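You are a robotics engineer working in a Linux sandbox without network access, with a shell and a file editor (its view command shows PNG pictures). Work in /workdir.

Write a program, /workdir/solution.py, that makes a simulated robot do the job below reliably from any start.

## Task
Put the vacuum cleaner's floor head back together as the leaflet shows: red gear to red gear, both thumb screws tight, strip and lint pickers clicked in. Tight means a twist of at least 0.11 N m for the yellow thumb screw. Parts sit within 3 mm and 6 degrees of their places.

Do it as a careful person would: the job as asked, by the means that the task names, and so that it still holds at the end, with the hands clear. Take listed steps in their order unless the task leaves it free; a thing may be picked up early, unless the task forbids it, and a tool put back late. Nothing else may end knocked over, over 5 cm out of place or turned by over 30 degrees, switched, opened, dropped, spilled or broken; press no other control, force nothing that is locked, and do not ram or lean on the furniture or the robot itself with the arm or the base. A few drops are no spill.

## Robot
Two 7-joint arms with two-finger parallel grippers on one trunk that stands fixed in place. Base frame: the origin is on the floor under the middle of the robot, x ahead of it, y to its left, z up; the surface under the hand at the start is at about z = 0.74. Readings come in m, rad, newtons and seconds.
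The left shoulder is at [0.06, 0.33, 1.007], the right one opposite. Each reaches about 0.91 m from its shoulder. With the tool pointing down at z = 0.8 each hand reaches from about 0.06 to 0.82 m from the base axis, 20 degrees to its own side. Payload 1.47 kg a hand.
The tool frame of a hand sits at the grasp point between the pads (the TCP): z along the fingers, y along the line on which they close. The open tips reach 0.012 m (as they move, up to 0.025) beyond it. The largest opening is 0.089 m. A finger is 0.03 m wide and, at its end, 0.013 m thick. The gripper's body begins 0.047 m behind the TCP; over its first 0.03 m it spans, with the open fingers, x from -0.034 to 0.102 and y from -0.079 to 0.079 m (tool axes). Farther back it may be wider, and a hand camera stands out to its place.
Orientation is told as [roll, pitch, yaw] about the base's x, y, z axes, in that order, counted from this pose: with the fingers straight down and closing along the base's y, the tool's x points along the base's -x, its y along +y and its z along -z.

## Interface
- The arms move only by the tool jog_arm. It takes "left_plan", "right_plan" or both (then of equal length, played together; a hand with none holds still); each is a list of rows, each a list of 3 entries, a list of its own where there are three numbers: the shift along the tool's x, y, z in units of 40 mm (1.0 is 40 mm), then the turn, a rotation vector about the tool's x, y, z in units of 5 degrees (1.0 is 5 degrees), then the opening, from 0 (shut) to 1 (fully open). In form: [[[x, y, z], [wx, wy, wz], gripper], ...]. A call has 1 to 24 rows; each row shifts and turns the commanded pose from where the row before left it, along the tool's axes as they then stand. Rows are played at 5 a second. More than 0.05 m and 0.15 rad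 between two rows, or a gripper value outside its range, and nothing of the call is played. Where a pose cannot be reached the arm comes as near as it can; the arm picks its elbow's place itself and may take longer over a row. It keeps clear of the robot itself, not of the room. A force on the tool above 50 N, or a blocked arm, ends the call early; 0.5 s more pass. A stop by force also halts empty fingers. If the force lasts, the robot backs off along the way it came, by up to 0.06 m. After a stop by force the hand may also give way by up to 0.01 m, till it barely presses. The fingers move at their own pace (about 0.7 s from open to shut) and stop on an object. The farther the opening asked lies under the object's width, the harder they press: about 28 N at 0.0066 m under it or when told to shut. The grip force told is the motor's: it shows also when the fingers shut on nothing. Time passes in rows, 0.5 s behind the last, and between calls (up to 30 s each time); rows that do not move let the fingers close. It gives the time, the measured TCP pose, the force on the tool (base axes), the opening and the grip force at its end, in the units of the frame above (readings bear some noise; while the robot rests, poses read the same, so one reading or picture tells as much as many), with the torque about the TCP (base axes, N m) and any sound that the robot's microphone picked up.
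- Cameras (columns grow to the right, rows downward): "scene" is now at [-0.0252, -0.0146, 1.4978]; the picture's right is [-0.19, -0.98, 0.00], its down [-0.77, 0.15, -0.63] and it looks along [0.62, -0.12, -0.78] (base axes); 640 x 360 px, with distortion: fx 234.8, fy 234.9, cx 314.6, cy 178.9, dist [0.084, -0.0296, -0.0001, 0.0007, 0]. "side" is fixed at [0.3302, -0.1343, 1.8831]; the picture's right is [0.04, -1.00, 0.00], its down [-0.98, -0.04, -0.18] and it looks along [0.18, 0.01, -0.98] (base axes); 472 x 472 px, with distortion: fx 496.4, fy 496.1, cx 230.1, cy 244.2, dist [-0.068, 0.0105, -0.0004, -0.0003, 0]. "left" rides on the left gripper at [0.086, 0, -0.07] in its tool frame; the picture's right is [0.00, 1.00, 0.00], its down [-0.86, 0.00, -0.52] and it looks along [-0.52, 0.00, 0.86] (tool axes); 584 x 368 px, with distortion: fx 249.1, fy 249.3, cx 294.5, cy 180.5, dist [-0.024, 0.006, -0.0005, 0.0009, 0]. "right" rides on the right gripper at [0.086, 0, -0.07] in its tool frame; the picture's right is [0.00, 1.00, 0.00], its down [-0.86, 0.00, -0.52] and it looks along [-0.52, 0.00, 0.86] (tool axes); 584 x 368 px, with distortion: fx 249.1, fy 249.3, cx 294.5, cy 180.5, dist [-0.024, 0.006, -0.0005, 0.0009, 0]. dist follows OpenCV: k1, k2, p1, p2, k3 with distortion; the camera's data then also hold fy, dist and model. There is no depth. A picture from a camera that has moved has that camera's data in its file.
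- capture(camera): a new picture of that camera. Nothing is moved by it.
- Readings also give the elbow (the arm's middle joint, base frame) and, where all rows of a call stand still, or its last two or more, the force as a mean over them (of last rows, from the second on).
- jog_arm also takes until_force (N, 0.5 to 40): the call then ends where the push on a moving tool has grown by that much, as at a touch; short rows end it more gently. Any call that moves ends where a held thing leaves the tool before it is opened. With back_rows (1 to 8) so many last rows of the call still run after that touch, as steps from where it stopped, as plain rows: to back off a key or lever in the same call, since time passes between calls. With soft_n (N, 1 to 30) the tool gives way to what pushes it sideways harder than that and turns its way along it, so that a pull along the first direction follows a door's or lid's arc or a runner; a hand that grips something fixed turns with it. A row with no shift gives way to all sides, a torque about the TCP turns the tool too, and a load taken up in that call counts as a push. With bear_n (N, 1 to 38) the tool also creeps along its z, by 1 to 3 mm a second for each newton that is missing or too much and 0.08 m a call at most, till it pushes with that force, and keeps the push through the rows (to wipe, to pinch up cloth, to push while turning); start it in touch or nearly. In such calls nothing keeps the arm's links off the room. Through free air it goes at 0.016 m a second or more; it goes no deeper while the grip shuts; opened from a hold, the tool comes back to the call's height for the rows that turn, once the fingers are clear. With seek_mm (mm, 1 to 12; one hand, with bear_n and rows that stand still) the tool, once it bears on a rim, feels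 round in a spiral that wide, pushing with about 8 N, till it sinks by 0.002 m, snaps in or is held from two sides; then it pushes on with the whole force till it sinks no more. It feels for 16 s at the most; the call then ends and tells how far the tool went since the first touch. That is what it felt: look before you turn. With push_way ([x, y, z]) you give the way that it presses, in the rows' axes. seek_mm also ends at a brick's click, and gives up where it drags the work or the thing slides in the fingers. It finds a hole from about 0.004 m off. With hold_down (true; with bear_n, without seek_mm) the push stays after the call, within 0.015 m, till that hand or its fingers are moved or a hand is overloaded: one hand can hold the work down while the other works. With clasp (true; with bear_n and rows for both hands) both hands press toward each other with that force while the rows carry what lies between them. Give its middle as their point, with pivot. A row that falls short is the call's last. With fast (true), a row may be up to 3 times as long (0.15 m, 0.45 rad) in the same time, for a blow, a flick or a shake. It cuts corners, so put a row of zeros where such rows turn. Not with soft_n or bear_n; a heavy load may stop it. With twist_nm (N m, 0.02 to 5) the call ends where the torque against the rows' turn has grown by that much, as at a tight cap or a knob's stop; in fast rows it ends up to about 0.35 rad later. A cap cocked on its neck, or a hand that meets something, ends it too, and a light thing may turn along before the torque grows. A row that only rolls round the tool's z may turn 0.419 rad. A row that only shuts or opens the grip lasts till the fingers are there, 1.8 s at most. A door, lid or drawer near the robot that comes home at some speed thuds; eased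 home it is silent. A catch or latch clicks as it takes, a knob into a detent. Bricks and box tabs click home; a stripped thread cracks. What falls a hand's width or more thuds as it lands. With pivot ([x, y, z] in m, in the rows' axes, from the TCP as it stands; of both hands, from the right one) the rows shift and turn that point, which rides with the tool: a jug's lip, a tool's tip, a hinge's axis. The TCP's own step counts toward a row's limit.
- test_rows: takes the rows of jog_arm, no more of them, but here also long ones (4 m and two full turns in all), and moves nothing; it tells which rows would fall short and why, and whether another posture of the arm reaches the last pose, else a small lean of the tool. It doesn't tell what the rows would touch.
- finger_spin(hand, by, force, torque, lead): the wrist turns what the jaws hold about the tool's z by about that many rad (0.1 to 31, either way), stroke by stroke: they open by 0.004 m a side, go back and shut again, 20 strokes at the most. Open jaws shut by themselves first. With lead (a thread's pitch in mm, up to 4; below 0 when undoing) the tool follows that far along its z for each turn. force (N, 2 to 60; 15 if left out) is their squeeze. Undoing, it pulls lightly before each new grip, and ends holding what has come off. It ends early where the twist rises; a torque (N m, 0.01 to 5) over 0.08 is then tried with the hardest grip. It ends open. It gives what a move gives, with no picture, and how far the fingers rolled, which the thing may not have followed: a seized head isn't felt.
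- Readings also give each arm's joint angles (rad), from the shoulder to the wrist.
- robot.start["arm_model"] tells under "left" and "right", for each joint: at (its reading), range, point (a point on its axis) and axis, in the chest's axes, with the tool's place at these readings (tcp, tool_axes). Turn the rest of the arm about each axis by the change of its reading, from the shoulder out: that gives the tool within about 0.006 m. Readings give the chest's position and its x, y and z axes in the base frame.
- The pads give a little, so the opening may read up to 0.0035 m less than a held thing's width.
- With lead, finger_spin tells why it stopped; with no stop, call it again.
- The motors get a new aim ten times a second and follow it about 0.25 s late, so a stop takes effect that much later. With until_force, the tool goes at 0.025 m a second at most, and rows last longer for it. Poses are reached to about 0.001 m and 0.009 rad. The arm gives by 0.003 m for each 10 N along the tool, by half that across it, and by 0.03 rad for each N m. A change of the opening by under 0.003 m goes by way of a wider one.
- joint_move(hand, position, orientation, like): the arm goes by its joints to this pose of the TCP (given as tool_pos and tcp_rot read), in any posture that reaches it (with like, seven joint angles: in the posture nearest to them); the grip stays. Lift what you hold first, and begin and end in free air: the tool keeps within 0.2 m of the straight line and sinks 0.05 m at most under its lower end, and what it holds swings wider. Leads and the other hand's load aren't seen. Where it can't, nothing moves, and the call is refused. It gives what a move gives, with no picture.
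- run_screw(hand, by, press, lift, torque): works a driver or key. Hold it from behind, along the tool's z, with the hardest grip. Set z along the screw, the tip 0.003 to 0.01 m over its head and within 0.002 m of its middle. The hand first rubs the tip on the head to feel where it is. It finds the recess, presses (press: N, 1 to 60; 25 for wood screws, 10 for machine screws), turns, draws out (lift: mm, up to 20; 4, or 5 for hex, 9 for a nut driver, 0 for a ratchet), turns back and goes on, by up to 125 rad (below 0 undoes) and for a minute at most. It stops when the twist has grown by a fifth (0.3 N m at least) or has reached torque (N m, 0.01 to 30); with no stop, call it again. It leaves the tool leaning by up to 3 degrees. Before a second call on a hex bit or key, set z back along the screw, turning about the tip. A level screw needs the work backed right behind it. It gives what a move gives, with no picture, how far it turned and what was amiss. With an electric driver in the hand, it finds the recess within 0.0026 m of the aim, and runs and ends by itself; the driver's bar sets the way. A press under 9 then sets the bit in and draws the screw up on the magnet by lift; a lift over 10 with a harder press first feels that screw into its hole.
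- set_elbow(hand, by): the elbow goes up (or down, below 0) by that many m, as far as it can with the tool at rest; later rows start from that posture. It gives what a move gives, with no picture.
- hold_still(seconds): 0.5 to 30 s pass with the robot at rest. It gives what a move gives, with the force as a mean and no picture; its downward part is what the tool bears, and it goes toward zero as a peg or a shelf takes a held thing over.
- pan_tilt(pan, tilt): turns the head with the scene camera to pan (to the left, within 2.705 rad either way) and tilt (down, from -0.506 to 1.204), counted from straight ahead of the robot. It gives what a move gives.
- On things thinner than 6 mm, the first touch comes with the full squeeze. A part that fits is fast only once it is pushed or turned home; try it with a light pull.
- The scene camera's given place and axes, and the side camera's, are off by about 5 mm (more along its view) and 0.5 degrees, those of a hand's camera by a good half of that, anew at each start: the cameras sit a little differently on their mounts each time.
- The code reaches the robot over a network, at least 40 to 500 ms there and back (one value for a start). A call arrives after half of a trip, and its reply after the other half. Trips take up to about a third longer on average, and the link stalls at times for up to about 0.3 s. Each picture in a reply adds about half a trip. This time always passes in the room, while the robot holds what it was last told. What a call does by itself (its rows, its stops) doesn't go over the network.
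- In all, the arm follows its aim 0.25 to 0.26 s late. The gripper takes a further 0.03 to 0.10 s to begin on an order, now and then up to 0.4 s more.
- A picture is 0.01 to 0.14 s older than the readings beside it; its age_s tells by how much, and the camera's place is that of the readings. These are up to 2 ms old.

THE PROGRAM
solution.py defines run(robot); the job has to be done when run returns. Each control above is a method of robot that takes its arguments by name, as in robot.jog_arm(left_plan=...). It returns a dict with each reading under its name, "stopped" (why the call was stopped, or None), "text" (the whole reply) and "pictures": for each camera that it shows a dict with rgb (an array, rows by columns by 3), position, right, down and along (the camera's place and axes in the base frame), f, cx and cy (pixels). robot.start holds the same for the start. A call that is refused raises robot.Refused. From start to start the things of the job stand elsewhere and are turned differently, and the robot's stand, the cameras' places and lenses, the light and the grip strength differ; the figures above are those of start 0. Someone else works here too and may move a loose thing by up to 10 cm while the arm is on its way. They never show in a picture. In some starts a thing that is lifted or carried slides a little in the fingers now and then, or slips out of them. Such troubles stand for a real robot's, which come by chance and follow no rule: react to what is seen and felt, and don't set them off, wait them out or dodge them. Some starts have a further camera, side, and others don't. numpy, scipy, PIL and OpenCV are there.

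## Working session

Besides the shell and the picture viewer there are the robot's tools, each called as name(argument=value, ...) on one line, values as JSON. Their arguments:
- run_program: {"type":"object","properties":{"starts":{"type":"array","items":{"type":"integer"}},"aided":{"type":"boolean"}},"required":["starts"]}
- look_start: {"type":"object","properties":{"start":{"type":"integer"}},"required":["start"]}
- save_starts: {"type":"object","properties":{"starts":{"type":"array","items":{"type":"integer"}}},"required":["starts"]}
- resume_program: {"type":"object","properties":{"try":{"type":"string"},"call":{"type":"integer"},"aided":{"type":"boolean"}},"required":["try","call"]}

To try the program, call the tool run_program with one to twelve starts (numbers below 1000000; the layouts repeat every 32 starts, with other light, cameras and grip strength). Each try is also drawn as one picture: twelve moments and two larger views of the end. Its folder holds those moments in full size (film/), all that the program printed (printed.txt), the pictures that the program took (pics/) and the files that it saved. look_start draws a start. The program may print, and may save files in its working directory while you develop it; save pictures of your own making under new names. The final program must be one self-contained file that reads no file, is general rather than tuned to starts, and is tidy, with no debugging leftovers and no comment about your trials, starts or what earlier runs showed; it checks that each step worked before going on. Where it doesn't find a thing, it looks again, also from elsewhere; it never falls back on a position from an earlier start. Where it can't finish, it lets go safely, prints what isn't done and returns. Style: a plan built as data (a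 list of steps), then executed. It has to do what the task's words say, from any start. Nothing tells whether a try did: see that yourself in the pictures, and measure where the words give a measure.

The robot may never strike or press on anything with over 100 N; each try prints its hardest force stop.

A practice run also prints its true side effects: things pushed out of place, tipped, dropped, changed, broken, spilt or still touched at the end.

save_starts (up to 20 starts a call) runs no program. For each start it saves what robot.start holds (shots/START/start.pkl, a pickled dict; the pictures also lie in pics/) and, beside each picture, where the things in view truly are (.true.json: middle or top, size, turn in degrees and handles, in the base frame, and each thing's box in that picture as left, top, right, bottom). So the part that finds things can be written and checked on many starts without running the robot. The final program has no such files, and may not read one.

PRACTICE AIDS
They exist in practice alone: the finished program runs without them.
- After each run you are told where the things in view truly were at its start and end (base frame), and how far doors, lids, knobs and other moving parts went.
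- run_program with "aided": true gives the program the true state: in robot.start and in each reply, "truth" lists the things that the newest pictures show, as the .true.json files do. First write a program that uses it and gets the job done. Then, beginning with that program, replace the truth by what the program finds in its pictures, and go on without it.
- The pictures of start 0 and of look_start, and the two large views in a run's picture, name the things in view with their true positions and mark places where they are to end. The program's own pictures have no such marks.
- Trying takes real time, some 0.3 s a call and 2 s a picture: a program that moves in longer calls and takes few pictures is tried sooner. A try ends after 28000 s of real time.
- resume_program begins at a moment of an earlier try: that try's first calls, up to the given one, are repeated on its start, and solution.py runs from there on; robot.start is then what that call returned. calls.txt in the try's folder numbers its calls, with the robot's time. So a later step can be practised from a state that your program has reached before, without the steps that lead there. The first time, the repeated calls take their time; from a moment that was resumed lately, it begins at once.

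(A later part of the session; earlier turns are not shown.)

```bash
cd /workdir && cat src/a_geom.py src/b_view.py src/c_parts.py
```

```text
"""Puts the vacuum cleaner's floor head together, in the order of its leaflet."""
import itertools
from collections import namedtuple

import cv2
import numpy as np
from scipy.spatial.transform import Rotation

MM = 1e-3
UP = np.array([0.0, 0.0, 1.0])


# ------------------------------------------------------------------ poses (4 x 4 matrices)

def pose(position=(0, 0, 0), turn=(0, 0, 0)):
    """A pose from a position (m) and a rotation vector (rad)."""
    out = np.eye(4)
    out[:3, :3] = Rotation.from_rotvec(turn).as_matrix()
    out[:3, 3] = position
    return out


def shift(x=0.0, y=0.0, z=0.0):
    """A shift in millimetres."""
    return pose(np.array([x, y, z], float) * MM)


def turn(x=0.0, y=0.0, z=0.0):
    """A turn given as a rotation vector in degrees."""
    return pose(turn=np.radians([x, y, z]))


def inverse(T):
    out = np.eye(4)
    out[:3, :3] = T[:3, :3].T
    out[:3, 3] = -T[:3, :3].T @ T[:3, 3]
    return out


def apply(T, points):
    return points @ T[:3, :3].T + T[:3, 3]


def turn_of(T):
    return Rotation.from_matrix(T[:3, :3]).as_rotvec()


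def yaw_of(T):
    return np.degrees(np.arctan2(T[1, 0], T[0, 0]))


def wrap(degrees, period=360.0):
    return (degrees + period / 2) % period - period / 2


def gap(A, B):
    """Distance (mm) and angle (degrees) between two poses."""
    return (np.linalg.norm(A[:3, 3] - B[:3, 3]) / MM,
            np.degrees(np.linalg.norm(turn_of(inverse(A) @ B))))


# ------------------------------------------------------------------ shapes

Solid = namedtuple('Solid', 'low high axis edges filled')


def box(x, y, z, edges=True):
    """A box between the given bounds (mm); without edges it only hides and obstructs."""
    bounds = np.sort(np.array([x, y, z], float), axis=1) * MM
    return Solid(bounds[:, 0], bounds[:, 1], None, edges, True)


def rod(axis, centre, radius, span, edges=True, filled=True):
    """A cylinder along a frame axis; centre holds the other two coordinates (mm)."""
    bounds = [(c - radius, c + radius) for c in centre]
    bounds.insert(axis, span)
    return box(*bounds, edges)._replace(axis=axis, filled=filled)


def ring(axis, centre, radius, level):
    """The rim of a round hole."""
    return rod(axis, centre, radius, (level, level), filled=False)


def tray(x, y, z, wall):
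    """Four walls round the opening |x| by |y|."""
    return [box((x[0] - wall, x[1] + wall), (y[0] - wall, y[0]), z),
            box((x[0] - wall, x[1] + wall), (y[1], y[1] + wall), z),
            box((x[0] - wall, x[0]), y, z), box((x[1], x[1] + wall), y, z)]


def fork(x, y, half, slot, z, seat):
    """An upright with a notch in its top."""
    return [box(x, (y - half, y + half), (z[0], seat)),
            box(x, (y - half, y - slot), (seat, z[1])), box(x, (y + slot, y + half), (seat, z[1]))]


class Shape:
    """A union of boxes and cylinders with points sampled along its edges."""

    def __init__(self, solids, pitch=2.0):
        self.solids = solids
        self.pitch = pitch * MM
        self.middle = np.array([(s.low + s.high) / 2 for s in solids])
        self.half = np.array([(s.high - s.low) / 2 for s in solids])
        self.low = (self.middle - self.half).min(axis=0)
        self.high = (self.middle + self.half).max(axis=0)
        self.index, self.unit, self.tangent = self._sample_edges()

    def _spread(self, length):
        count = max(1, int(round(length / self.pitch)))
        return (np.arange(count) + 0.5) / count * 2 - 1

    def _sample_edges(self):
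        rows = [np.zeros((0, 7))]
        for i, solid in enumerate(self.solids):
            if not solid.edges:
                continue
            for axis in range(3) if solid.axis is None else [solid.axis]:
                a, b = (axis + 1) % 3, (axis + 2) % 3
                for side_a, side_b in itertools.product((-1, 1), repeat=2):
                    if solid.axis is None:
                        along = self._spread(2 * self.half[i, axis])
                        unit = np.zeros((len(along), 3))
                        unit[:, axis], unit[:, a], unit[:, b] = along, side_a, side_b
                        tangent, first, second = (np.eye(3)[[k] * len(along)] for k in (axis, a, b))
                    elif solid.filled or side_a > 0:
                        angle = (self._spread(np.pi * self.half[i, a]) + side_b) * np.pi / 2
                        first = np.zeros((len(angle), 3))
                        first[:, a], first[:, b] = np.cos(angle), np.sin(angle)
                        second = np.eye(3)[[axis] * len(angle)]
                        unit, tangent = first + side_a * second, np.cross(second, first)
                    else:
                        continue
                    points = self.middle[i] + unit * self.half[i]
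                    q = [self.holds(points + 2e-5 * (m * first + n * second))
                         for m, n in ((1, 1), (1, -1), (-1, -1), (-1, 1))]
                    sharp = (np.sum(q, axis=0) % 2 == 1) | (not solid.filled)
                    rows.append(np.c_[np.full(len(unit), i), unit, tangent][sharp])
        rows = np.vstack(rows)
        return rows[:, 0].astype(int), rows[:, 1:4], rows[:, 4:]

    def holds(self, points, margin=0.0):
        """Which of the points lie within the shape grown by the margin."""
        inside = np.zeros(len(points), bool)
        for solid, middle, half in zip(self.solids, self.middle, self.half):
            if solid.filled:
                unit = (points - middle) / (half + margin)
                within = (np.abs(unit) <= 1).all(axis=1)
                if solid.axis is not None:
                    within &= (np.delete(unit, solid.axis, axis=1) ** 2).sum(axis=1) <= 1
                inside |= within
        return inside

    def hides(self, points, eye, margin=-3e-5):
        """Which of the points the shape, grown by the margin, hides from the eye."""
        hidden = np.zeros(len(points), bool)
        for solid, middle, half in zip(self.solids, self.middle, self.half):
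            if not solid.filled:
                continue
            start, way = (points - middle) / (half + margin), (eye - points) / (half + margin)
            way[np.abs(way) < 1e-12] = 1e-12
            t1, t2 = (-1 - start) / way, (1 - start) / way
            enter, leave = np.minimum(t1, t2).max(axis=1), np.maximum(t1, t2).min(axis=1)
            if solid.axis is not None:
                s, w = np.delete(start, solid.axis, axis=1), np.delete(way, solid.axis, axis=1)
                a, b = (w * w).sum(axis=1), (s * w).sum(axis=1)
                root = np.sqrt(np.maximum(b * b - a * ((s * s).sum(axis=1) - 1), 0))
                enter, leave = np.maximum(enter, (-b - root) / a), np.minimum(leave, (-b + root) / a)
            hidden |= (leave > np.maximum(enter, 0)) & (enter < 1)
        return hidden

    def samples(self, eye):
        """Solid numbers, unit coordinates and tangents of edges and of outlines of cylinders."""
        index, unit, tangent = [self.index], [self.unit], [self.tangent]
        for i, solid in enumerate(self.solids):
            if solid.axis is None or not (solid.edges and solid.filled):
                continue
            axis = np.eye(3)[solid.axis]
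            toward = (eye - self.middle[i]) * (1 - axis)
            ratio = self.half[i, solid.axis - 1] / max(np.linalg.norm(toward), 1e-9)
            if ratio < 0.9:
                toward /= np.linalg.norm(toward)
                along = self._spread(2 * self.half[i, solid.axis])[:, None] * axis
                for side in (-1, 1):
                    unit.append(along + ratio * toward
                                + side * np.sqrt(1 - ratio ** 2) * np.cross(axis, toward))
                    index.append(np.full(len(along), i))
                    tangent.append(np.tile(axis, (len(along), 1)))
        return np.concatenate(index), np.vstack(unit), np.vstack(tangent)

    def edges(self, eye):
        """Points and tangents of the edges that show from the eye."""
        index, unit, tangent = self.samples(eye)
        points = self.middle[index] + unit * self.half[index]
        seen = ~self.hides(points, eye)
        return points[seen], tangent[seen]


# ------------------------------------------------------------------ the hand

FULL_OPENING = 89.0


def tip_reach(opening):
    """How far (mm) the finger tips stand beyond the TCP at this opening (mm)."""
    return float(np.sqrt(55.0 ** 2 - (opening / 2 - 9.0) ** 2) - 30.0)


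def hand_shape(opening):
    """Fingers, their links and the gripper's body, in the tool frame."""
    tip, inner = tip_reach(opening), opening / 2
    solids = [box((-34, 34), (-45, 45), (-110, -47), False)]
    for side in (-1, 1):
        solids += [box((-16, 16), (side * inner, side * (inner + 13)), (tip - 40, tip), False),
                   box((-18, 18), (side * inner, side * (inner + 36)), (-70, tip - 36), False)]
    return Shape(solids)


# ------------------------------------------------------------------ pictures

class View:
    """A picture with its camera's model."""

    def __init__(self, picture, mount=None, tool=None, opening=None):
        self.rgb = np.asarray(picture['rgb'])
        self.focal = np.array([picture['f'], picture.get('fy', picture['f'])], float)
        self.centre = np.array([picture['cx'], picture['cy']], float)
        self.dist = np.array(picture.get('dist', np.zeros(5)), float)
        self.told = np.eye(4)
        axes = np.array([picture['right'], picture['down'], picture['along']], float).T
        self.told[:3, :3] = Rotation.from_matrix(axes).as_matrix()
        self.told[:3, 3] = picture['position']
        self.mount = np.eye(4) if mount is None else mount
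        self.tool = tool
        self.hand = None if tool is None else hand_shape(opening)
        light = np.log(cv2.GaussianBlur(self.rgb.astype(np.float32), (0, 0), 0.6) + 12.0)
        red, green, blue = light[..., 0], light[..., 1], light[..., 2]
        self.tones = np.dstack([(red + 2 * green + blue) / 4, red - blue, green - (red + blue) / 2])

    @property
    def camera(self):
        return self.told @ self.mount

    def pixels(self, points):
        """Pixels of points given in the camera's frame."""
        depth = np.maximum(points[..., 2], 1e-3)
        x, y = np.clip(points[..., 0] / depth, -2, 2), np.clip(points[..., 1] / depth, -2, 2)
        k1, k2, p1, p2, k3 = self.dist
        r = x * x + y * y
        bounded = np.minimum(r, 2.5)
        radial = 1 + bounded * (k1 + bounded * (k2 + bounded * k3))
        return np.stack([x * radial + 2 * p1 * x * y + p2 * (r + 2 * x * x),
                         y * radial + 2 * p2 * x * y + p1 * (r + 2 * y * y)], -1) * self.focal + self.centre

    def project(self, points):
        return self.pixels(apply(inverse(self.camera), points))

    def on_plane(self, pixels, height):
        """Where the rays through these pixels meet the level plane at this height."""
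        matrix = np.array([[self.focal[0], 0, self.centre[0]], [0, self.focal[1], self.centre[1]], [0, 0, 1]])
        flat = cv2.undistortPoints(np.asarray(pixels, float).reshape(-1, 1, 2), matrix, self.dist)[:, 0]
        camera = self.camera
        rays = np.c_[flat, np.ones(len(flat))] @ camera[:3, :3].T
        return camera[:3, 3] + rays * ((height - camera[2, 3]) / np.minimum(rays[:, 2:], -1e-3))

    def within(self, pixels, border=3):
        rows, columns = self.rgb.shape[:2]
        return ((pixels >= border) & (pixels < (columns - 1 - border, rows - 1 - border))).all(axis=-1)

    def clear(self, points, others=()):
        """Which points are in the picture and hidden by neither the hand nor the other things."""
        eye = self.camera[:3, 3]
        free = self.within(self.project(points))
        for shape, where in list(others) + ([(self.hand, self.tool)] if self.hand else []):
            back = inverse(where)
            free[free] = ~shape.hides(apply(back, points[free]), apply(back, eye), 0.8 * MM)
        return free

    def read(self, image, pixels):
        """The image's values at these pixels, between pixels too."""
        flat = pixels.reshape(-1, 2).astype(np.float32)
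        padded = np.resize(flat, (len(flat) // 512 + 1, 512, 2)) if len(flat) else np.zeros((1, 1, 2), np.float32)
        values = cv2.remap(image, padded, None, cv2.INTER_CUBIC, borderMode=cv2.BORDER_REPLICATE)
        return values.reshape((-1,) + image.shape[2:])[:len(flat)].reshape(pixels.shape[:-1] + image.shape[2:])

    def edges(self, shape, where, others=()):
        """Visible edge points of a shape (in its own frame), their pixels and their normals."""
        points, tangents = shape.edges(apply(inverse(where), self.camera[:3, 3]))
        free = self.clear(apply(where, points), others)
        points, tangents = points[free], tangents[free]
        pixels = self.project(apply(where, points))
        along = self.project(apply(where, points + 1e-4 * tangents)) - pixels
        along /= np.maximum(np.linalg.norm(along, axis=1, keepdims=True), 1e-9)
        return points, pixels, np.c_[-along[:, 1], along[:, 0]]

    def nearest_steps(self, pixels, normals, reach):
        """Offset and strength of the best step in tone or hue along each normal."""
        offsets = np.arange(-np.ceil(reach) - 1.5, np.ceil(reach) + 1.6, 0.5)
        line = pixels[:, None] + offsets[:, None] * normals[:, None]
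        along = np.c_[normals[:, 1], -normals[:, 0]][:, None]
        profile = sum(self.read(self.tones, line + k * along) for k in (-1, 0, 1)) / 3
        slope = np.linalg.norm((profile[:, 2:] - profile[:, :-2]) * (1.0, 1.5, 1.5), axis=2)
        before, middle, after, offsets = slope[:, :-2], slope[:, 1:-1], slope[:, 2:], offsets[2:-2]
        score = np.sqrt(middle) * (middle >= before) * (middle > after) * np.exp(-(offsets / reach) ** 2)
        best = np.arange(len(pixels)), score.argmax(axis=1)
        bend = np.minimum(before[best] - 2 * middle[best] + after[best], -1e-9)
        offset = offsets[best[1]] + np.clip(0.25 * (before[best] - after[best]) / bend, -0.25, 0.25)
        return offset, middle[best] * (score[best] > 0)


# ------------------------------------------------------------------ the things (mm, own frames)

SIDES = (-1, 1)
SOCKET, FORKS, BOSS, POCKET = (117.0, -36.5), (55.0, 41.45), (111.0, 41.45), (21.4, 41.45)
RIM, FLOOR, DECK, CHANNEL = 34.0, 4.5, 10.0, 2.4


def wheel_forks(x, y, z, seat):
    return [solid for s in SIDES for solid in fork((x + s * 8.7, x + s * 13.6), y, 7.9, 3.65, z, seat)]


def housing_shape():
    solids = [box((-135, 135), (-70.1, 70.1), (0, FLOOR)), *tray((-131.75, 131.75), (-66.85, 66.85), (FLOOR, RIM), 3.25),
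              box((-131.75, 89.8), (-2.45, 0.45), (FLOOR, RIM)), rod(0, (-10, 21), 10, (94, 104)),
              box((92, 126), (5, 26), (FLOOR, 28), False), rod(1, (0, 18), 16, (70.1, 130)),
              box((-133, 133), (-74, -70.1), (4, 20), False)]
    for s in SIDES:
        x, y = s * SOCKET[0], SOCKET[1]
        solids += tray((x - 7.4, x + 7.4), (y - 12.4, y + 12.4), (FLOOR, 15.7), 2.95)
        solids += [rod(2, (s * BOSS[0], BOSS[1]), 8.1, (FLOOR, RIM)), ring(2, (s * BOSS[0], BOSS[1]), 3.0, RIM)]
        solids += wheel_forks(s * FORKS[0], FORKS[1], (FLOOR, RIM), 27.2)
    return Shape(solids, 3.0)


def plate_shape():
    z = (7.2, DECK)
    solids = [box((-135, 135), y, z) for y in ((-70.3, -58.4), (-14.6, 19.6), (63.35, 70.3))]
    solids += [box(x, (-58.4, -14.6), z) for x in ((-135, -105.3), (107.3, 135))]
    solids += [box(x, (19.6, 63.35), z) for x in ((-135, -65), (-45.1, 45.1), (65, 135))]
    solids += tray((-100.4, 100.4), (CHANNEL - 2.45, CHANNEL + 2.45), (DECK, 17.7), 3.3)
    for s in SIDES:
        x, y = s * POCKET[0], POCKET[1]
        solids += tray((x - 17.6, x + 17.6), (y - 6.6, y + 6.6), (DECK, 13), 1.7)
        solids += [ring(2, (s * BOSS[0], BOSS[1]), 3.5, DECK), box((s * 135, s * 138.4), (-24, 24), (0, DECK))]
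        solids += [box((s * 86, s * 116), (t * 70.3, t * 73.2), (0, 8.5)) for t in SIDES]
    return Shape(solids, 3.0)


def stand_shape():
    solids = [box((-139.5, 139.5), (-44.5, 44.5), (0, 5))]
    for s in SIDES:
        solids += fork((s * 111, s * 119), 22.2, 9, 4.6, (5, 33), 26)
        solids += [box((s * 62, s * 78), (-29.6 + t * 2.6, -29.6 + t * 5.6), (5, 11.5), False) for t in SIDES]
    return Shape(solids, 3.0)


def holder_shape():
    solids = [box((-69.5, 69.5), (-51.6, 51.6), (0, 4.7))]
    for s in SIDES:
        solids += [rod(2, (s * 35, -33.7), 7.9, (4.7, 21)), ring(2, (s * 35, -33.7), 3.3, 21)]
        solids += wheel_forks(s * 35, 24, (4.7, 31), 25)
    return Shape(solids, 2.5)


HOUSING, PLATE, STAND, HOLDER = housing_shape(), plate_shape(), stand_shape(), holder_shape()
BLOCK = Shape(fork((-6.95, 6.95), 0, 11.9, 4.65, (0.6, 29.6), 19.9), 1.0)
ROLLER = Shape([rod(0, (0, 0), 14.6, (-103.9, 92.5)), rod(0, (0, 0), 14.8, (94, 103.9)),
                rod(0, (0, 0), 4.8, (-108.9, 108.9)), rod(0, (0, 0), 3.9, (-121.8, -108.9)),
                rod(0, (0, 0), 3.0, (108.9, 121.8))], 2.0)
WHEEL = Shape([rod(0, (0, 0), 19.9, (-5.3, 5.3)), rod(0, (0, 0), 10.9, (-7.05, 7.05)),
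               rod(0, (0, 0), 2.9, (-13.2, 13.2))], 1.5)
SCREW = Shape([rod(2, (0, 0), 11.1, (15.1, 24.2)), rod(2, (0, 0), 2.7, (0.5, 15.1))], 1.0)
STRIP = Shape([box((-99.8, 99.8), (-1.9, 1.9), (0, 17.5))], 2.0)
PICKER = Shape([box((-16.7, 16.7), (-5.75, 5.75), (0.6, 13.5))], 1.0)
```

```bash
cd /workdir && cat src/d_arm.py src/e_fit.py
```

```text
# ------------------------------------------------------------------ moving an arm

class Trouble(Exception):
    """A step went otherwise than planned."""


TOOL_DOWN = turn(y=180)
CAMERA = shift(86.35, 0, -70.05) @ turn(y=-31.22) @ turn(z=90)
WRIST_BEHIND, WRIST_ASIDE, ARM_LENGTH = 0.247, 0.076, 0.640


def tool_pose(position, yaw=0.0, pitch=0.0, roll=0.0):
    """A tool pose; with no pitch and roll the fingers point down."""
    return pose(position) @ turn(z=yaw) @ turn(x=roll, y=pitch) @ TOOL_DOWN


def yaw_and_lean(T):
    """Splits a tool's orientation into its yaw and a lean about a level axis (degrees)."""
    x, y, z, w = Rotation.from_matrix((T @ TOOL_DOWN)[:3, :3]).as_quat()
    yaw = wrap(np.degrees(2 * np.arctan2(z, w)))
    return yaw, np.degrees(turn_of(turn(z=-yaw) @ T @ TOOL_DOWN))[:2]


def moved(T, by):
    """The pose shifted in the base frame (m)."""
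    return pose(by) @ T


def raised(T, millimetres):
    return moved(T, UP * millimetres * MM)


class Arm:
    """One arm with its gripper and camera."""

    def __init__(self, robot, side):
        self.robot, self.side = robot, side
        self.reply = robot.start
        self.shoulder = (np.array(robot.start['chest position']) + np.array(robot.start['chest axes']).T
                         @ robot.start['arm_model'][side]['point'][0])
        self.aim, self.doubt = self.pose, 1.0
        self.camera_offsets = []
        self.mount = np.eye(4)
        self.asked = min(self.opening, FULL_OPENING)

    # -- readings

    def reading(self, name):
        return self.reply[f'{self.side}_{name}']

    @property
    def pose(self):
        return (pose(self.reading('tool_pos'), Rotation.from_euler('xyz', self.reading('tcp_rot')).as_rotvec())
                @ TOOL_DOWN)

    @property
    def opening(self):
        return self.reading('grip_width') / MM

    @property
    def force(self):
        return np.array(self.reply.get(f'{self.side}_mean force', self.reading('force')))

    def call(self, name, **arguments):
        self.reply = getattr(self.robot, name)(**arguments)
        return self.reply

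    def resync(self):
        """After a call that ended by itself, the aim is known only from the reading."""
        self.aim, self.doubt = self.pose, 1.0

    def look(self):
        """A picture from the hand's camera at rest."""
        self.play([self.aim] * 2)
        picture = self.robot.capture(camera=self.side)['pictures'][self.side]
        view = View(picture, self.mount, np.eye(4), self.opening)
        self.camera_offsets.append((view.told @ inverse(CAMERA))[:3, 3] - self.pose[:3, 3])
        view.told = moved(view.told, -np.median(self.camera_offsets[-15:], axis=0))
        view.tool = view.told @ inverse(CAMERA)
        return view

    # -- reach

    def overreach(self, T):
        """By how much (m) the wrist would be too far from the shoulder."""
        flange = T[:3, 3] - WRIST_BEHIND * T[:3, 2] - self.shoulder
        axial = flange @ T[:3, 2]
        return np.hypot(axial, np.linalg.norm(flange - axial * T[:3, 2]) - WRIST_ASIDE) - ARM_LENGTH

    def drawn_in(self, T):
        """The pose, drawn level toward the shoulder as far as the reach demands."""
        inward = (self.shoulder - T[:3, 3]) * (1, 1, 0)
        for _ in range(4):
            T = moved(T, inward / np.linalg.norm(inward) * max(self.overreach(T), 0))
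        return T

    def _wrist_turn(self, goal):
        """The change of yaw toward the goal that keeps the last joint within its range."""
        here = self.aim
        change = wrap(yaw_and_lean(goal)[0] - yaw_and_lean(here)[0])
        bearings = [np.degrees(np.arctan2(*(T[:3, 3] - self.shoulder)[1::-1])) for T in (here, goal)]
        sense = np.sign(self.robot.start['arm_model'][self.side]['axis'][6]
                        @ np.array(self.robot.start['arm_model'][self.side]['tool_axes'][2]))
        joint = np.degrees(self.reading('joint angles')[6])
        return sorted((change - 360, change, change + 360),
                      key=lambda c: abs(joint - sense * (c - bearings[1] + bearings[0])))[:2]

    # -- rows

    @staticmethod
    def line(start, goal, step=40.0, spin=None):
        """Poses along the straight way, about step (mm) apart; spin is the change of yaw."""
        (yaw, lean), (last_yaw, last_lean) = yaw_and_lean(start), yaw_and_lean(goal)
        spin = wrap(last_yaw - yaw) if spin is None else spin
        count = int(np.ceil(max(gap(start, goal)[0] / step,
                                np.hypot(spin, np.linalg.norm(last_lean - lean)) / 8.0, 1e-6)))
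        return [tool_pose(start[:3, 3] + t * (goal[:3, 3] - start[:3, 3]), yaw + t * spin,
                          *(lean + t * (last_lean - lean))[::-1]) for t in np.arange(1, count + 1) / count]

    def _rows(self, aims):
        steps = [inverse(a) @ b for a, b in zip([self.aim] + aims, aims)]
        return [[(s[:3, 3] / 0.04).tolist(), (np.degrees(turn_of(s)) / 5).tolist(), self.asked / FULL_OPENING]
                for s in steps]

    def play(self, aims, **options):
        """Plays the aims as rows. Returns why it was stopped, or None."""
        for first in range(0, len(aims), 24):
            chunk = aims[first:first + 24]
            moving = gap(self.aim, chunk[-1])[0] > 1.0
            reply = self.call('jog_arm', **{f'{self.side}_plan': self._rows(chunk)}, **options)
            self.aim = chunk[-1]
            distance, angle = gap(self.aim, self.pose)
            if reply['stopped'] or 'bear_n' in options or 'soft_n' in options or distance > 8 or angle > 2:
                self.resync()
            elif moving:
                self._learn_aim(distance)
            if reply['stopped']:
                return reply['stopped']
        return None

    def _learn_aim(self, distance):
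        if distance < 2.5 and np.linalg.norm(self.force) < 2.5:
            gain = self.doubt / (self.doubt + 0.5)
            error = inverse(self.aim) @ self.pose
            self.aim = self.aim @ pose(gain * error[:3, 3], gain * turn_of(error))
            self.doubt = self.doubt * (1 - gain) + 0.01

    def move(self, goal, step=40.0, **options):
        """Goes straight to the goal. Returns why it was stopped, or None."""
        return self.play(self.line(self.aim, goal, step), **options)

    def _falls_short(self, aims):
        aims = aims[::-1][::len(aims) // 24 + 1][::-1]
        return 'would fall short' in self.robot.test_rows(**{f'{self.side}_plan': self._rows(aims)})['text']

    def route(self, goal, height, then=()):
        """Aims that lead over the given height to the goal, or None if the arm cannot follow."""
        up = self.drawn_in(moved(self.aim, UP * max(height - self.aim[2, 3], 0)))
        over = self.drawn_in(moved(goal, UP * max(height - goal[2, 3], 0)))
        for spin in self._wrist_turn(goal):
            if abs(spin) > 350:
                continue
            aims = self.line(self.aim, up) if gap(self.aim, up)[0] > 1 else []
            aims += [self.drawn_in(T) for T in self.line(up, over, 38.0, spin)]
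            aims += self.line(over, goal, 25.0) if gap(over, goal)[0] > 1 else []
            if not self._falls_short(aims + list(then)):
                return aims
        return None

    def travel(self, goal, height, then=()):
        """Goes over the given height to the goal; False, without moving, if it is out of reach."""
        aims = self.route(goal, height, then) if self.overreach(goal) < 0.004 else None
        if aims is None:
            return False
        stopped = self.play(aims)
        if stopped:
            raise Trouble(f'the {self.side} arm was stopped on its way: {stopped}')
        return True

    def settle(self, goal, within=0.3, tries=5):
        """Corrects the tool's place until its reading is level with the goal within so many mm."""
        self.move(goal, 10.0)
        for _ in range(tries):
            error = goal[:3, 3] - self.pose[:3, 3]
            if np.linalg.norm(error[:2]) < within * MM and abs(error[2]) < 2 * within * MM + 0.3 * MM:
                break
            self.play([moved(self.aim, 0.7 * error)])

    def grip(self, opening):
        """Sets the fingers to this opening (mm) and waits for them."""
        self.asked = float(np.clip(opening, 0, FULL_OPENING))
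        self.play([self.aim])
        return self.opening


def viewpoint(target, distance, yaw=0.0, slant=31.2):
    """The tool pose whose camera looks at the target from this far, slanting from the vertical."""
    camera = tool_pose((0, 0, 0), yaw, 31.2 - slant) @ CAMERA
    camera[:3, 3] = target - distance * camera[:3, 2]
    return camera @ inverse(CAMERA)


# ------------------------------------------------------------------ fitting shapes to pictures

Fit = namedtuple('Fit', 'pose score')
COARSE, FINE = (7, 5, 3.5, 2.5, 1.8, 1.3), (3, 2, 1.5, 1.2)
ON_TABLE = (10, 10, 0, 0, 0, 10)


def nudge(x):
    """The pose of six numbers: millimetres and degrees."""
    return shift(*x[:3]) @ turn(*x[3:6])


def solve_edges(sightings, spread, reaches):
    """Finds the numbers x that lay the edges of sightings(x) on the steps in the pictures.

    sightings(x) lists (view, shape, pose, other things); spread is how far each number may be
    from zero. Returns x and the share of the edges that the pictures bear out.
    """
    spread = np.array(spread, float)
    free, x, score = np.flatnonzero(spread), np.zeros(len(spread)), 0.0
    for reach in reaches:
        found = []
        for view, shape, where, others in sightings(x):
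            points, pixels, normals = view.edges(shape, where, others)
            offset, strength = view.nearest_steps(pixels, normals, reach)
            found.append((points, pixels + offset[:, None] * normals, normals, strength))
        strength = np.concatenate([f[3] for f in found])
        if len(strength) < 12:
            return x, 0.0

        def misfit(numbers):
            return np.concatenate([((view.project(apply(where, points)) - steps) * normals).sum(axis=1)
                                   for (view, _, where, _), (points, steps, normals, _)
                                   in zip(sightings(numbers), found)])

        base = misfit(x)
        slopes = np.array([(misfit(x + 0.01 * np.eye(len(x))[k]) - base) / 0.01 for k in free]).T
        trust, hold = np.clip((strength - 0.015) / 0.08, 0, 1), 1.0 / spread[free] ** 2
        change = np.zeros(len(free))
        for _ in range(8):
            weight = trust / (1 + ((base + slopes @ change) / max(0.3, reach / 5)) ** 2)
            change = np.linalg.solve(slopes.T @ (slopes * weight[:, None]) + np.diag(hold),
                                     -slopes.T @ (weight * base) - hold * x[free])
        x[free] += change
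        score = float(np.mean(np.clip((strength - 0.02) / 0.1, 0, 1) * np.exp(-((base + slopes @ change) / 0.9) ** 2)))
    sightings(x)
    return x, score


def fit(views, shape, guess, spread=ON_TABLE, reaches=COARSE, others=(), frame=None):
    """Refines a thing's pose; the spread counts in the frame (level, at the thing, if not given)."""
    frame = pose(guess[:3, 3]) if frame is None else frame
    inner = inverse(frame) @ guess
    x, score = solve_edges(lambda n: [(view, shape, frame @ nudge(n) @ inner, others) for view in views],
                           spread, reaches)
    return Fit(frame @ nudge(x) @ inner, score)


def fit_mount(views, shape, guess):
    """Finds how a camera sits on its mount from views of one thing. Returns it and the thing's Fit."""
    def sightings(x):
        for view in views:
            view.mount = nudge(x[6:])
        return [(view, shape, guess @ nudge(x[:6]), ()) for view in views]

    x, score = solve_edges(sightings, (10, 10, 3, 0, 0, 10, 3, 3, 3, 0.5, 0.5, 0.5), (8,) + COARSE)
    return nudge(x[6:]), Fit(guess @ nudge(x[:6]), score)
```

```bash
cd /workdir && cat exp/dev.py exp/x.py exp/e5.py tools/lay.py
```

```text
import pickle
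_look=Arm.look
_N=[0]; _LAST=[None]
class Spy:
    def __init__(s,r): s.__dict__['r']=r
    def __getattr__(s,k): return getattr(s.r,k)
    def capture(s,**k):
        _LAST[0]=s.r.capture(**k); return _LAST[0]
_init=Arm.__init__
def _dev_init(self,robot,*a,**k): _init(self,Spy(robot),*a,**k)
Arm.__init__=_dev_init
def _dev_look(self,name=None):
    v=_look(self); _N[0]+=1
    d=dict(_LAST[0]['pictures'][self.side]); d['read']={k:x for k,x in self.reply.items() if k not in('pictures','arm_model','truth')}; d['truth']=_LAST[0].get('truth'); d['mount']=self.mount; d['told']=v.told; d['opening']=self.opening; d['side']=self.side
    v.name=name or f'v{_N[0]:03d}'
    pickle.dump(d,open(v.name+'.pkl','wb'))
    return v
Arm.look=_dev_look
def TR(robot,n):
    return [t for t in robot.start['truth'] if t['name']==n]
def st(a,tag=''):
    r=a.reply; y,l=yaw_and_lean(a.pose)
    print(tag,'t',r['t'],np.round(a.pose[:3,3]*1e3,1),'yaw %.1f'%y,np.round(l,1),'F',np.round(a.force,1),'T',a.reading('wrist_torque'),'w %.1f'%a.opening,a.reading('finger_force'),r['stopped'] or '',[l for l in r['text'].split('\n') if not l.startswith(('t:','left_','right_','chest','head pan','left joints','right joints'))] or '')

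def tp(t,dz=0): return pose([t['centre'][0],t['centre'][1],0.74+dz*MM])@turn(z=t['yaw'])
def show(T): return f"{np.round(T[:3,3]*1e3,2)} {np.round(np.degrees(turn_of(T)),2)}"
def calib(a,H):
    c=apply(H,np.array([0,0,.025])); s=-1 if a.side=='right' else 1; V=[]
    for y,sl,d in [(30,5,.2),(120,45,.2),(240,25,.2)]:
        assert a.travel(viewpoint(c,d,s*y,sl),0.84); V.append(a.look())
    a.mount,f=fit_mount(V,HOUSING,H); print('mount',show(a.mount),'H',show(f.pose),f.score); return f.pose
def grasp_at(T,top,depth,width,yaw):
    return T@shift(z=top-depth+tip_reach(width))@turn(z=yaw)@TOOL_DOWN
def inhand(a,v,shape,rel,others=()):
    v.hand=hand_shape(a.opening+4)
    f=fit([v],shape,v.tool@rel,(2,.5,.5,.7,2,.7),COARSE[1:],others,v.tool@shift(z=20))
    r=inverse(v.tool)@f.pose; d=inverse(shift(z=20))@r@inverse(rel)@shift(z=20)
    print('  inhand change',show(d),'score %.2f'%f.score); return r
def pick(a,shape,T,top,depth,width,yaws,name,spread=ON_TABLE,pre=16,others=(),squeeze=None):
    for yaw in yaws:
        g=grasp_at(T,top,depth,width,yaw); a.asked=width+pre
        if a.travel(raised(g,depth+20),0.85): break
    else: raise Trouble('reach')
    v=a.look(name+'_pre'); f=fit([v],shape,T,spread,others=others); print(name,'found',show(f.pose),'%.2f'%f.score); T=f.pose
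    g=grasp_at(T,top,depth,width,yaw); a.settle(raised(g,depth+3),0.5); a.move(g,4,until_force=5); a.settle(g,0.4); st(a,' down')
    a.grip(0 if squeeze is None else width-squeeze); st(a,' shut'); rel=inverse(a.pose)@T
    a.move(raised(g,50),10); st(a,' up')
    return inhand(a,a.look(name+'_held'),shape,rel),yaw
def over(a,shape,rel,H,seat,clear,name,base=HOUSING,others=()):
    if not a.travel(raised(H@seat@inverse(rel),clear+12),0.85): return None
    v=a.look(name+'_over'); rel=inhand(a,v,shape,rel)
    f=fit([v],base,H,(3,3,0,0,0,3),COARSE[1:],[(shape,v.tool@rel)]+list(others)); print('  H',show(f.pose),'%.2f'%f.score); H=f.pose
    g=H@seat@inverse(rel); a.settle(raised(g,clear),0.25); return g,H,rel
def err(a,g,tag): st(a,tag+' err '+str(np.round((a.pose[:3,3]-g[:3,3])*1e3,1)))
def leave(a,w,name):
    a.grip(w); a.move(raised(a.pose,45),10); return a.look(name+'_after')
def run(robot):
    L,R=Arm(robot,'left'),Arm(robot,'right')
    L.travel(tool_pose((0.3,0.45,0.95),20),0.9)
    H=calib(R,tp(TR(robot,'vacuum head housing')[0])@shift(y=-28.5))
    a=R
    for k,t in enumerate(TR(robot,'white bearing block')):
        rel,yaw=pick(a,BLOCK,tp(t),29.6,10,24,sorted((0,180),key=lambda y:abs(wrap(t['yaw']+y+90))),f'B{k}')
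        s=(1,-1)[k]
        seat=shift(s*SOCKET[0],SOCKET[1],FLOOR)@turn(z=(0 if s>0 else 180)+yaw)
        g,H,rel=over(a,BLOCK,rel,H,seat,15,f'B{k}'); err(a,g,' hover')
        a.move(raised(g,-2),2,until_force=5); err(a,g,' pushed')
        if (a.pose[2,3]-g[2,3])>2*MM:
            a.play([a.aim]*3,bear_n=10,seek_mm=3); err(a,g,' sought')
        v=leave(a,31,f'B{k}'); f=fit([v],BLOCK,H@seat,(2,2,2,2,2,2),FINE,[(HOUSING,H)]); print('  placed',show(inverse(H@seat)@f.pose),f.score)
    t=TR(robot,'brush roller')[0]
    rel,yaw=pick(a,ROLLER,tp(t,30),15,21,30,(0,),'R',(10,10,1,0,0,10),pre=12)
    seat=shift(0,SOCKET[1],28.5)
    g,H,rel=over(a,ROLLER,rel,H,seat,13,'R'); err(a,g,' hover')
    a.move(raised(g,-2),2,until_force=5); err(a,g,' pushed')
    v=leave(a,36,'R'); f=fit([v],ROLLER,H@seat,(2,2,2,0,2,2),FINE,[(HOUSING,H)]); print('  placed',show(inverse(H@seat)@f.pose),f.score)
    for k,t in enumerate(TR(robot,'grey wheel')):
        rel,yaw=pick(a,WHEEL,tp(t,28),20,11,12,(90,),f'W{k}',(10,10,0,0,0,3),pre=12)
        seat=shift((1,-1)[k]*FORKS[0],FORKS[1],30.2)
        g,H,rel=over(a,WHEEL,rel,H,seat,24,f'W{k}'); err(a,g,' hover')
        a.move(raised(g,-2),2,until_force=5); err(a,g,' pushed')
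        v=leave(a,22,f'W{k}'); f=fit([v],WHEEL,H@seat,(2,2,2,0,2,2),FINE,[(HOUSING,H)]); print('  placed',show(inverse(H@seat)@f.pose),f.score)
import json,glob,sys,pickle
def things(s):
    th={}
    for f in glob.glob(f'shots/{s}/pics/*.true.json'):
        for t in json.load(open(f))['things']:
            th[(t['name'],tuple(t['centre']))]=t
    return [th[k] for k in sorted(th)]
if __name__=='__main__':
  ab={'brush roller':'R','grey wheel':'W','leaflet':'L','red lint picker':'P','roller stand':'St','rubber strip':'Sr','sole plate':'So','vacuum head housing':'H','wheel holder':'Wh','white bearing block':'B','yellow thumb screw':'Y'}
  for s in range(32):
    out=[]
    for t in things(s):
        a=ab.get(t['name'],t['name'])
        if a in('W','Sr'): 
            if a=='W' and t['tilt']==11: continue
            if a=='Sr' and t['tilt']==0 and t['centre'][2]==0.754: continue
        c=t['centre']
        e=''
        if t['tilt'] not in (0,) and not(a=='R' and t['tilt']==7): e=f"!t{t['tilt']}"
        if a in 'PBY' and t['foot_top_z'][0]>0.741: e+=f"!z{t['foot_top_z'][0]}"
        out.append(f"{a}({c[0]*1000:.0f},{c[1]*1000:.0f}"+(f",{t['yaw']:.0f}" if a not in 'Y' else '')+f"){e}")
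    print(s,'side' if glob.glob(f'shots/{s}/pics/*side.png') else 'NOSIDE',' '.join(out))
```

run_program(starts=[30], aided=true)

```text
start 30: the program ran to its end; ended at 235 s after 174 calls; force stops 0; side effects: none; picture: runs/009_start30/film.png
truly, at the start (base frame, m): vacuum head housing middle [0.46, -0.203, 0.757], turned -88.0 degrees; brush roller middle [0.671, -0.185, 0.77], turned -89.0 degrees; sole plate middle [0.523, -0.539, 0.749], turned 78.0 degrees; white bearing block middle [0.335, 0.068, 0.755], turned -25.0 degrees; grey wheel middle [0.544, 0.109, 0.768], turned -59.0 degrees; white bearing block middle [0.415, 0.09, 0.755], turned -101.0 degrees; grey wheel middle [0.58, 0.049, 0.768], turned -59.0 degrees; rubber strip middle [0.619, -0.186, 0.754], turned -89.0 degrees; yellow thumb screw middle [0.373, 0.146, 0.752], turned -157.0 degrees; red lint picker middle [0.42, 0.029, 0.747], turned 84.0 degrees; yellow thumb screw middle [0.328, -0.151, 0.752], turned -94.0 degrees; red lint picker middle [0.45, 0.195, 0.747], turned 52.0 degrees; wheel holder middle [0.542, 0.066, 0.755], turned -59.0 degrees; roller stand middle [0.649, -0.186, 0.756], turned -89.0 degrees
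truly, at the end (base frame, m): vacuum head housing middle [0.461, -0.205, 0.757], turned -88.0 degrees; brush roller middle [0.396, -0.209, 0.772], turned -88.0 degrees; sole plate middle [0.523, -0.539, 0.749], turned 78.0 degrees; white bearing block middle [0.4, -0.324, 0.759], turned -88.0 degrees; grey wheel middle [0.481, -0.286, 0.764], turned 97.0 degrees; white bearing block middle [0.391, -0.09, 0.759], turned 92.0 degrees; grey wheel middle [0.472, -0.149, 0.77], turned -88.0 degrees; rubber strip middle [0.618, -0.186, 0.754], turned -89.0 degrees; yellow thumb screw middle [0.373, 0.146, 0.752], turned -157.0 degrees; red lint picker middle [0.42, 0.029, 0.747], turned 84.0 degrees; yellow thumb screw middle [0.328, -0.151, 0.752], turned -94.0 degrees; red lint picker middle [0.45, 0.195, 0.747], turned 52.0 degrees; roller stand middle [0.648, -0.186, 0.756], turned -89.0 degrees; wheel holder middle [0.541, 0.066, 0.755], turned -59.0 degrees; leaflet middle [0.856, -0.309, 0.873], turned -98.0 degrees
.42] [-0.05  0.    0.21] 0.5809555891076496
W0 found [544.45 108.5  768.  ] [  0.     0.   -60.03] 0.51
 down t 180.4 [545.7 109.  801.9] yaw 30.2 [ 0.1 -0.3] F [-0.2 -0.3 -0.1] T [0.0, 0.01, -0.01] w 23.7 0.1  
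 shut t 181.5 [544.9 109.4 802.4] yaw 30.2 [0.3 0.1] F [ 0.  -0.2  1.1] T [-0.01, 0.0, 0.01] w 14.0 27.8  
 up t 183.3 [544.3 109.3 851.5] yaw 30.2 [0.4 0.2] F [ 1.3  0.3 -0.3] T [0.03, -0.02, 0.0] w 14.0 27.8  
  inhand change [-0.32  0.65  0.1 ] [ 0.14 -0.08 -0.07] score 0.69
  inhand change [0.22 0.08 0.04] [-0.01  0.04  0.23] score 0.66
  H [ 432.02 -203.01  740.22] [  0.     0.   -88.18] 0.49
 hover err [ 0.3  0.4 24. ] t 195.3 [ 476.3 -256.5  829. ] yaw 2.1 [0.4 0.1] F [ 0.2 -0.4  0. ] T [0.0, 0.01, 0.02] w 14.0 27.9  
 pushed err [ 0.8  0.3 23.5] t 196.5 [ 476.8 -256.6  828.5] yaw 2.1 [0.4 0.1] F [ 0.  -0.3 -0.7] T [0.02, 0.0, 0.0] w 14.0 27.9 stopped in row 3 (right hand): the force on the tool changed by as much as was asked; the commanded pose now lies on the row's line, as far along as the tool got ["stopped in row 3 (right hand): the force on the tool changed by as much as was asked; the commanded pose now lies on the row's line, as far along as the tool got"]
  placed [ 0.92 -0.22 -0.32] [ 0.02 -0.    0.58] 0.12220767328356619
W1 found [579.67  48.52 768.  ] [  0.     0.   -59.03] 0.58
 down t 214.9 [579.1  48.  801.8] yaw 31.0 [0.  0.1] F [-1.4  0.   0.1] T [-0.01, 0.0, -0.03] w 24.0 0.1  
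 shut t 215.9 [579.6  48.2 802.3] yaw 31.1 [0.  0.1] F [-0.2 -0.3  0.4] T [0.02, 0.04, 0.0] w 14.1 27.9  
 up t 217.7 [579.2  47.4 853. ] yaw 31.0 [0.  0.1] F [-0.8 -0.2 -0.6] T [0.0, 0.01, 0.03] w 14.1 27.5  
  inhand change [-0.38 -0.19  0.31] [ 0.03 -0.07  0.11] score 0.66
  inhand change [ 0.18 -0.02  0.02] [-0.01  0.05  0.17] score 0.66
  H [ 432.03 -203.81  740.22] [  0.     0.   -88.16] 0.46
 hover err [-1.   0.1 24.7] t 228.6 [ 470.3 -147.5  829.8] yaw 2.3 [-0.1  0.2] F [ 0.   0.3 -0.1] T [0.01, 0.01, -0.01] w 14.1 27.6  
 pushed err [ 0.1 -0.7 13.5] t 230.9 [ 471.4 -148.3  818.6] yaw 2.2 [0.2 0.2] F [ 0.1 -0.5  1.3] T [-0.04, -0.02, 0.03] w 14.1 27.7 stopped in row 8 (right hand): the force on the tool changed by as much as was asked; the commanded pose now lies on the row's line, as far along as the tool got ["stopped in row 8 (right hand): the force on the tool changed by as much as was asked; the commanded pose now lies on the row's line, as far along as the tool got"]
  placed [ 0.09 -0.3   0.51] [ 0.1  -0.   -0.32] 0.45482733241849893
```

```bash
cd /workdir && cut -c1-260 runs/009_start30/printed.txt; ls runs/009_start30
```

```text
mount [ 1.09 -1.46  1.96] [-0.07 -0.36 -0.22] H [ 431.98 -203.8   740.22] [  0.     0.   -87.79] 0.7736577767427465
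B0 found [335.22  67.4  740.  ] [  0.     0.   -25.94] 0.74
 down t 35.5 [335.6  67.3 784.9] yaw -26.2 [0.  0.1] F [ 0.1 -0.1  0.9] T [-0.01, -0.03, 0.04] w 40.4 0.1  
 shut t 36.8 [335.6  67.3 784.8] yaw -26.2 [0.  0.1] F [ 0.2 -0.3  0. ] T [0.0, 0.01, -0.02] w 24.0 27.8  
 up t 38.7 [335.3  66.8 834.7] yaw -26.2 [0.  0.1] F [0.5 0.6 0.1] T [0.02, 0.01, 0.01] w 24.0 27.3  
  inhand change [-0.32  0.26  0.25] [ 0.12  0.31 -0.17] score 0.72
  inhand change [ 0.09 -0.21  0.12] [-0.11  0.73  0.03] score 0.71
  H [ 431.84 -203.71  740.22] [  0.     0.   -87.73] 0.80
 hover err [-0.1 -0.3 14.8] t 51.1 [ 399.9 -322.1  804.7] yaw -88.3 [ 0.1 -0.7] F [-0.1 -0.2  0. ] T [0.01, -0.01, 0.0] w 24.0 28.0  
 pushed err [0.2 0.  9.1] t 53.1 [ 400.2 -321.8  799. ] yaw -88.3 [ 0.1 -0.7] F [-0.5 -0.6  1. ] T [-0.01, 0.0, 0.02] w 24.0 27.9 stopped in row 6 (right hand): the force on the tool changed by as much as was asked; the commanded pose now lies on the row's lin
 sought err [ 1.  -2.3  9. ] t 70.2 [ 401.  -324.1  798.9] yaw -88.4 [ 0.5 -0.9] F [-0.3 -0.1  7.9] T [-0.02, -0.09, 0.08] w 24.0 27.9  ['the right tool went since the first touch: [-0.0003, -0.0029, 0.0001]']
  placed [0.04 1.33 1.54] [-0.31 -0.63  0.2 ] 0.7426754447720443
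B1 found [414.77  89.34 740.  ] [  -0.    -0.  -100.6] 0.68
 down t 89.9 [415.1  89.3 785. ] yaw -100.0 [-0.4 -0.2] F [ 0.  -0.1  0.1] T [-0.03, -0.03, -0.02] w 40.0 0.1  
 shut t 91.0 [414.8  89.6 784.9] yaw -100.0 [-0.4 -0.2] F [ 0.  -0.  -0.2] T [0.02, 0.0, -0.03] w 24.0 28.3  
 up t 92.9 [415.6  88.  835.6] yaw -100.5 [ 0.2 -0.1] F [-0.1  0.3 -0.3] T [0.03, -0.02, 0.01] w 24.0 27.9  
  inhand change [-0.37 -0.25  0.43] [-0.37 -0.28 -0.01] score 0.67
  inhand change [-0.17  0.19  0.31] [ 0.02  0.66 -0.25] score 0.73
  H [ 431.5  -204.03  740.22] [  0.    0.  -86.8] 0.79
 hover err [-0.1 -0.5 13.8] t 107.4 [388.3 -90.7 804.2] yaw 93.4 [-0.9 -0.6] F [ 0.6  0.3 -0.3] T [-0.01, 0.02, 0.01] w 24.0 28.2  
 pushed err [0.7 0.5 8.5] t 109.2 [389.1 -89.7 798.9] yaw 93.4 [-0.9 -0.6] F [-0.6 -0.1  0.3] T [-0.01, 0.04, -0.01] w 24.0 27.8 stopped in row 6 (right hand): the force on the tool changed by as much as was asked; the commanded pose now lies on the row's line
 sought err [ 3.2 -1.2  8.2] t 126.3 [391.6 -91.4 798.6] yaw 95.3 [-1.2 -0.9] F [-0.3 -0.3  7.9] T [0.12, -0.1, -0.09] w 24.0 28.0  ['the right tool went since the first touch: [0.0026, -0.0017, -0.0002]']
  placed [-1.16 -1.7   0.21] [ 0.03 -1.41 -0.84] 0.30130500844554836
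R found [ 670.68 -181.53  771.79] [  0.     0.   -88.67] 0.67
 down t 145.8 [ 670.5 -181.4  790.5] yaw -88.9 [-0.3 -0.2] F [ 0.   0.1 -0.3] T [-0.01, 0.05, 0.0] w 42.3 0.1  
 shut t 147.1 [ 670.7 -181.6  790.6] yaw -88.9 [-0.3 -0.2] F [ 0.1 -0.   0.3] T [0.0, 0.0, 0.02] w 29.6 27.7  
 up t 148.8 [ 668.3 -184.9  836.1] yaw -88.9 [-0.3 -0.2] F [ 1.  -0.4 -1.8] T [0.01, 0.02, 0.0] w 29.6 28.2  
  inhand change [0.46 0.05 0.31] [ 0.   -0.13 -0.06] score 0.71
  inhand change [ 0.35 -0.18 -0.31] [-0.01 -0.24 -0.05] score 0.61
  H [ 432.09 -203.12  740.22] [  0.     0.   -88.05] 0.57
 hover err [ 0.1  0.2 13.6] t 157.8 [ 395.9 -205.2  801.1] yaw -88.4 [-0.8 -0.2] F [ 0.5  0.8 -0.2] T [-0.05, 0.03, 0.0] w 29.6 28.4  
 pushed err [-1.1 -1.   6.7] t 159.7 [ 394.7 -206.4  794.2] yaw -88.5 [-0.6 -0.5] F [ 0.5  0.1 -0.7] T [-0.08, 0.03, 0.01] w 29.6 28.0 stopped in row 6 (right hand): the force on the tool changed by as much as was asked; the commanded pose now lies on the row'
  placed [-1.97  0.25  3.42] [-0.05  0.    0.21] 0.5809555891076496
W0 found [544.45 108.5  768.  ] [  0.     0.   -60.03] 0.51
 down t 180.4 [545.7 109.  801.9] yaw 30.2 [ 0.1 -0.3] F [-0.2 -0.3 -0.1] T [0.0, 0.01, -0.01] w 23.7 0.1  
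 shut t 181.5 [544.9 109.4 802.4] yaw 30.2 [0.3 0.1] F [ 0.  -0.2  1.1] T [-0.01, 0.0, 0.01] w 14.0 27.8  
 up t 183.3 [544.3 109.3 851.5] yaw 30.2 [0.4 0.2] F [ 1.3  0.3 -0.3] T [0.03, -0.02, 0.0] w 14.0 27.8  
  inhand change [-0.32  0.65  0.1 ] [ 0.14 -0.08 -0.07] score 0.69
  inhand change [0.22 0.08 0.04] [-0.01  0.04  0.23] score 0.66
  H [ 432.02 -203.01  740.22] [  0.     0.   -88.18] 0.49
 hover err [ 0.3  0.4 24. ] t 195.3 [ 476.3 -256.5  829. ] yaw 2.1 [0.4 0.1] F [ 0.2 -0.4  0. ] T [0.0, 0.01, 0.02] w 14.0 27.9  
 pushed err [ 0.8  0.3 23.5] t 196.5 [ 476.8 -256.6  828.5] yaw 2.1 [0.4 0.1] F [ 0.  -0.3 -0.7] T [0.02, 0.0, 0.0] w 14.0 27.9 stopped in row 3 (right hand): the force on the tool changed by as much as was asked; the commanded pose now lies on the row's line,
  placed [ 0.92 -0.22 -0.32] [ 0.02 -0.    0.58] 0.12220767328356619
W1 found [579.67  48.52 768.  ] [  0.     0.   -59.03] 0.58
 down t 214.9 [579.1  48.  801.8] yaw 31.0 [0.  0.1] F [-1.4  0.   0.1] T [-0.01, 0.0, -0.03] w 24.0 0.1  
 shut t 215.9 [579.6  48.2 802.3] yaw 31.1 [0.  0.1] F [-0.2 -0.3  0.4] T [0.02, 0.04, 0.0] w 14.1 27.9  
 up t 217.7 [579.2  47.4 853. ] yaw 31.0 [0.  0.1] F [-0.8 -0.2 -0.6] T [0.0, 0.01, 0.03] w 14.1 27.5  
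  inhand change [-0.38 -0.19  0.31] [ 0.03 -0.07  0.11] score 0.66
  inhand change [ 0.18 -0.02  0.02] [-0.01  0.05  0.17] score 0.66
  H [ 432.03 -203.81  740.22] [  0.     0.   -88.16] 0.46
 hover err [-1.   0.1 24.7] t 228.6 [ 470.3 -147.5  829.8] yaw 2.3 [-0.1  0.2] F [ 0.   0.3 -0.1] T [0.01, 0.01, -0.01] w 14.1 27.6  
 pushed err [ 0.1 -0.7 13.5] t 230.9 [ 471.4 -148.3  818.6] yaw 2.2 [0.2 0.2] F [ 0.1 -0.5  1.3] T [-0.04, -0.02, 0.03] w 14.1 27.7 stopped in row 8 (right hand): the force on the tool changed by as much as was asked; the commanded pose now lies on the row's l
  placed [ 0.09 -0.3   0.51] [ 0.1  -0.   -0.32] 0.45482733241849893
B0_after.pkl
B0_held.pkl
B0_over.pkl
B0_pre.pkl
B1_after.pkl
B1_held.pkl
B1_over.pkl
B1_pre.pkl
R_after.pkl
R_held.pkl
R_over.pkl
R_pre.pkl
W0_after.pkl
W0_held.pkl
W0_over.pkl
W0_pre.pkl
W1_after.pkl
W1_held.pkl
W1_over.pkl
W1_pre.pkl
calls.txt
film
film.png
pics
printed.txt
solution.py
v001.pkl
v002.pkl
v003.pkl
```

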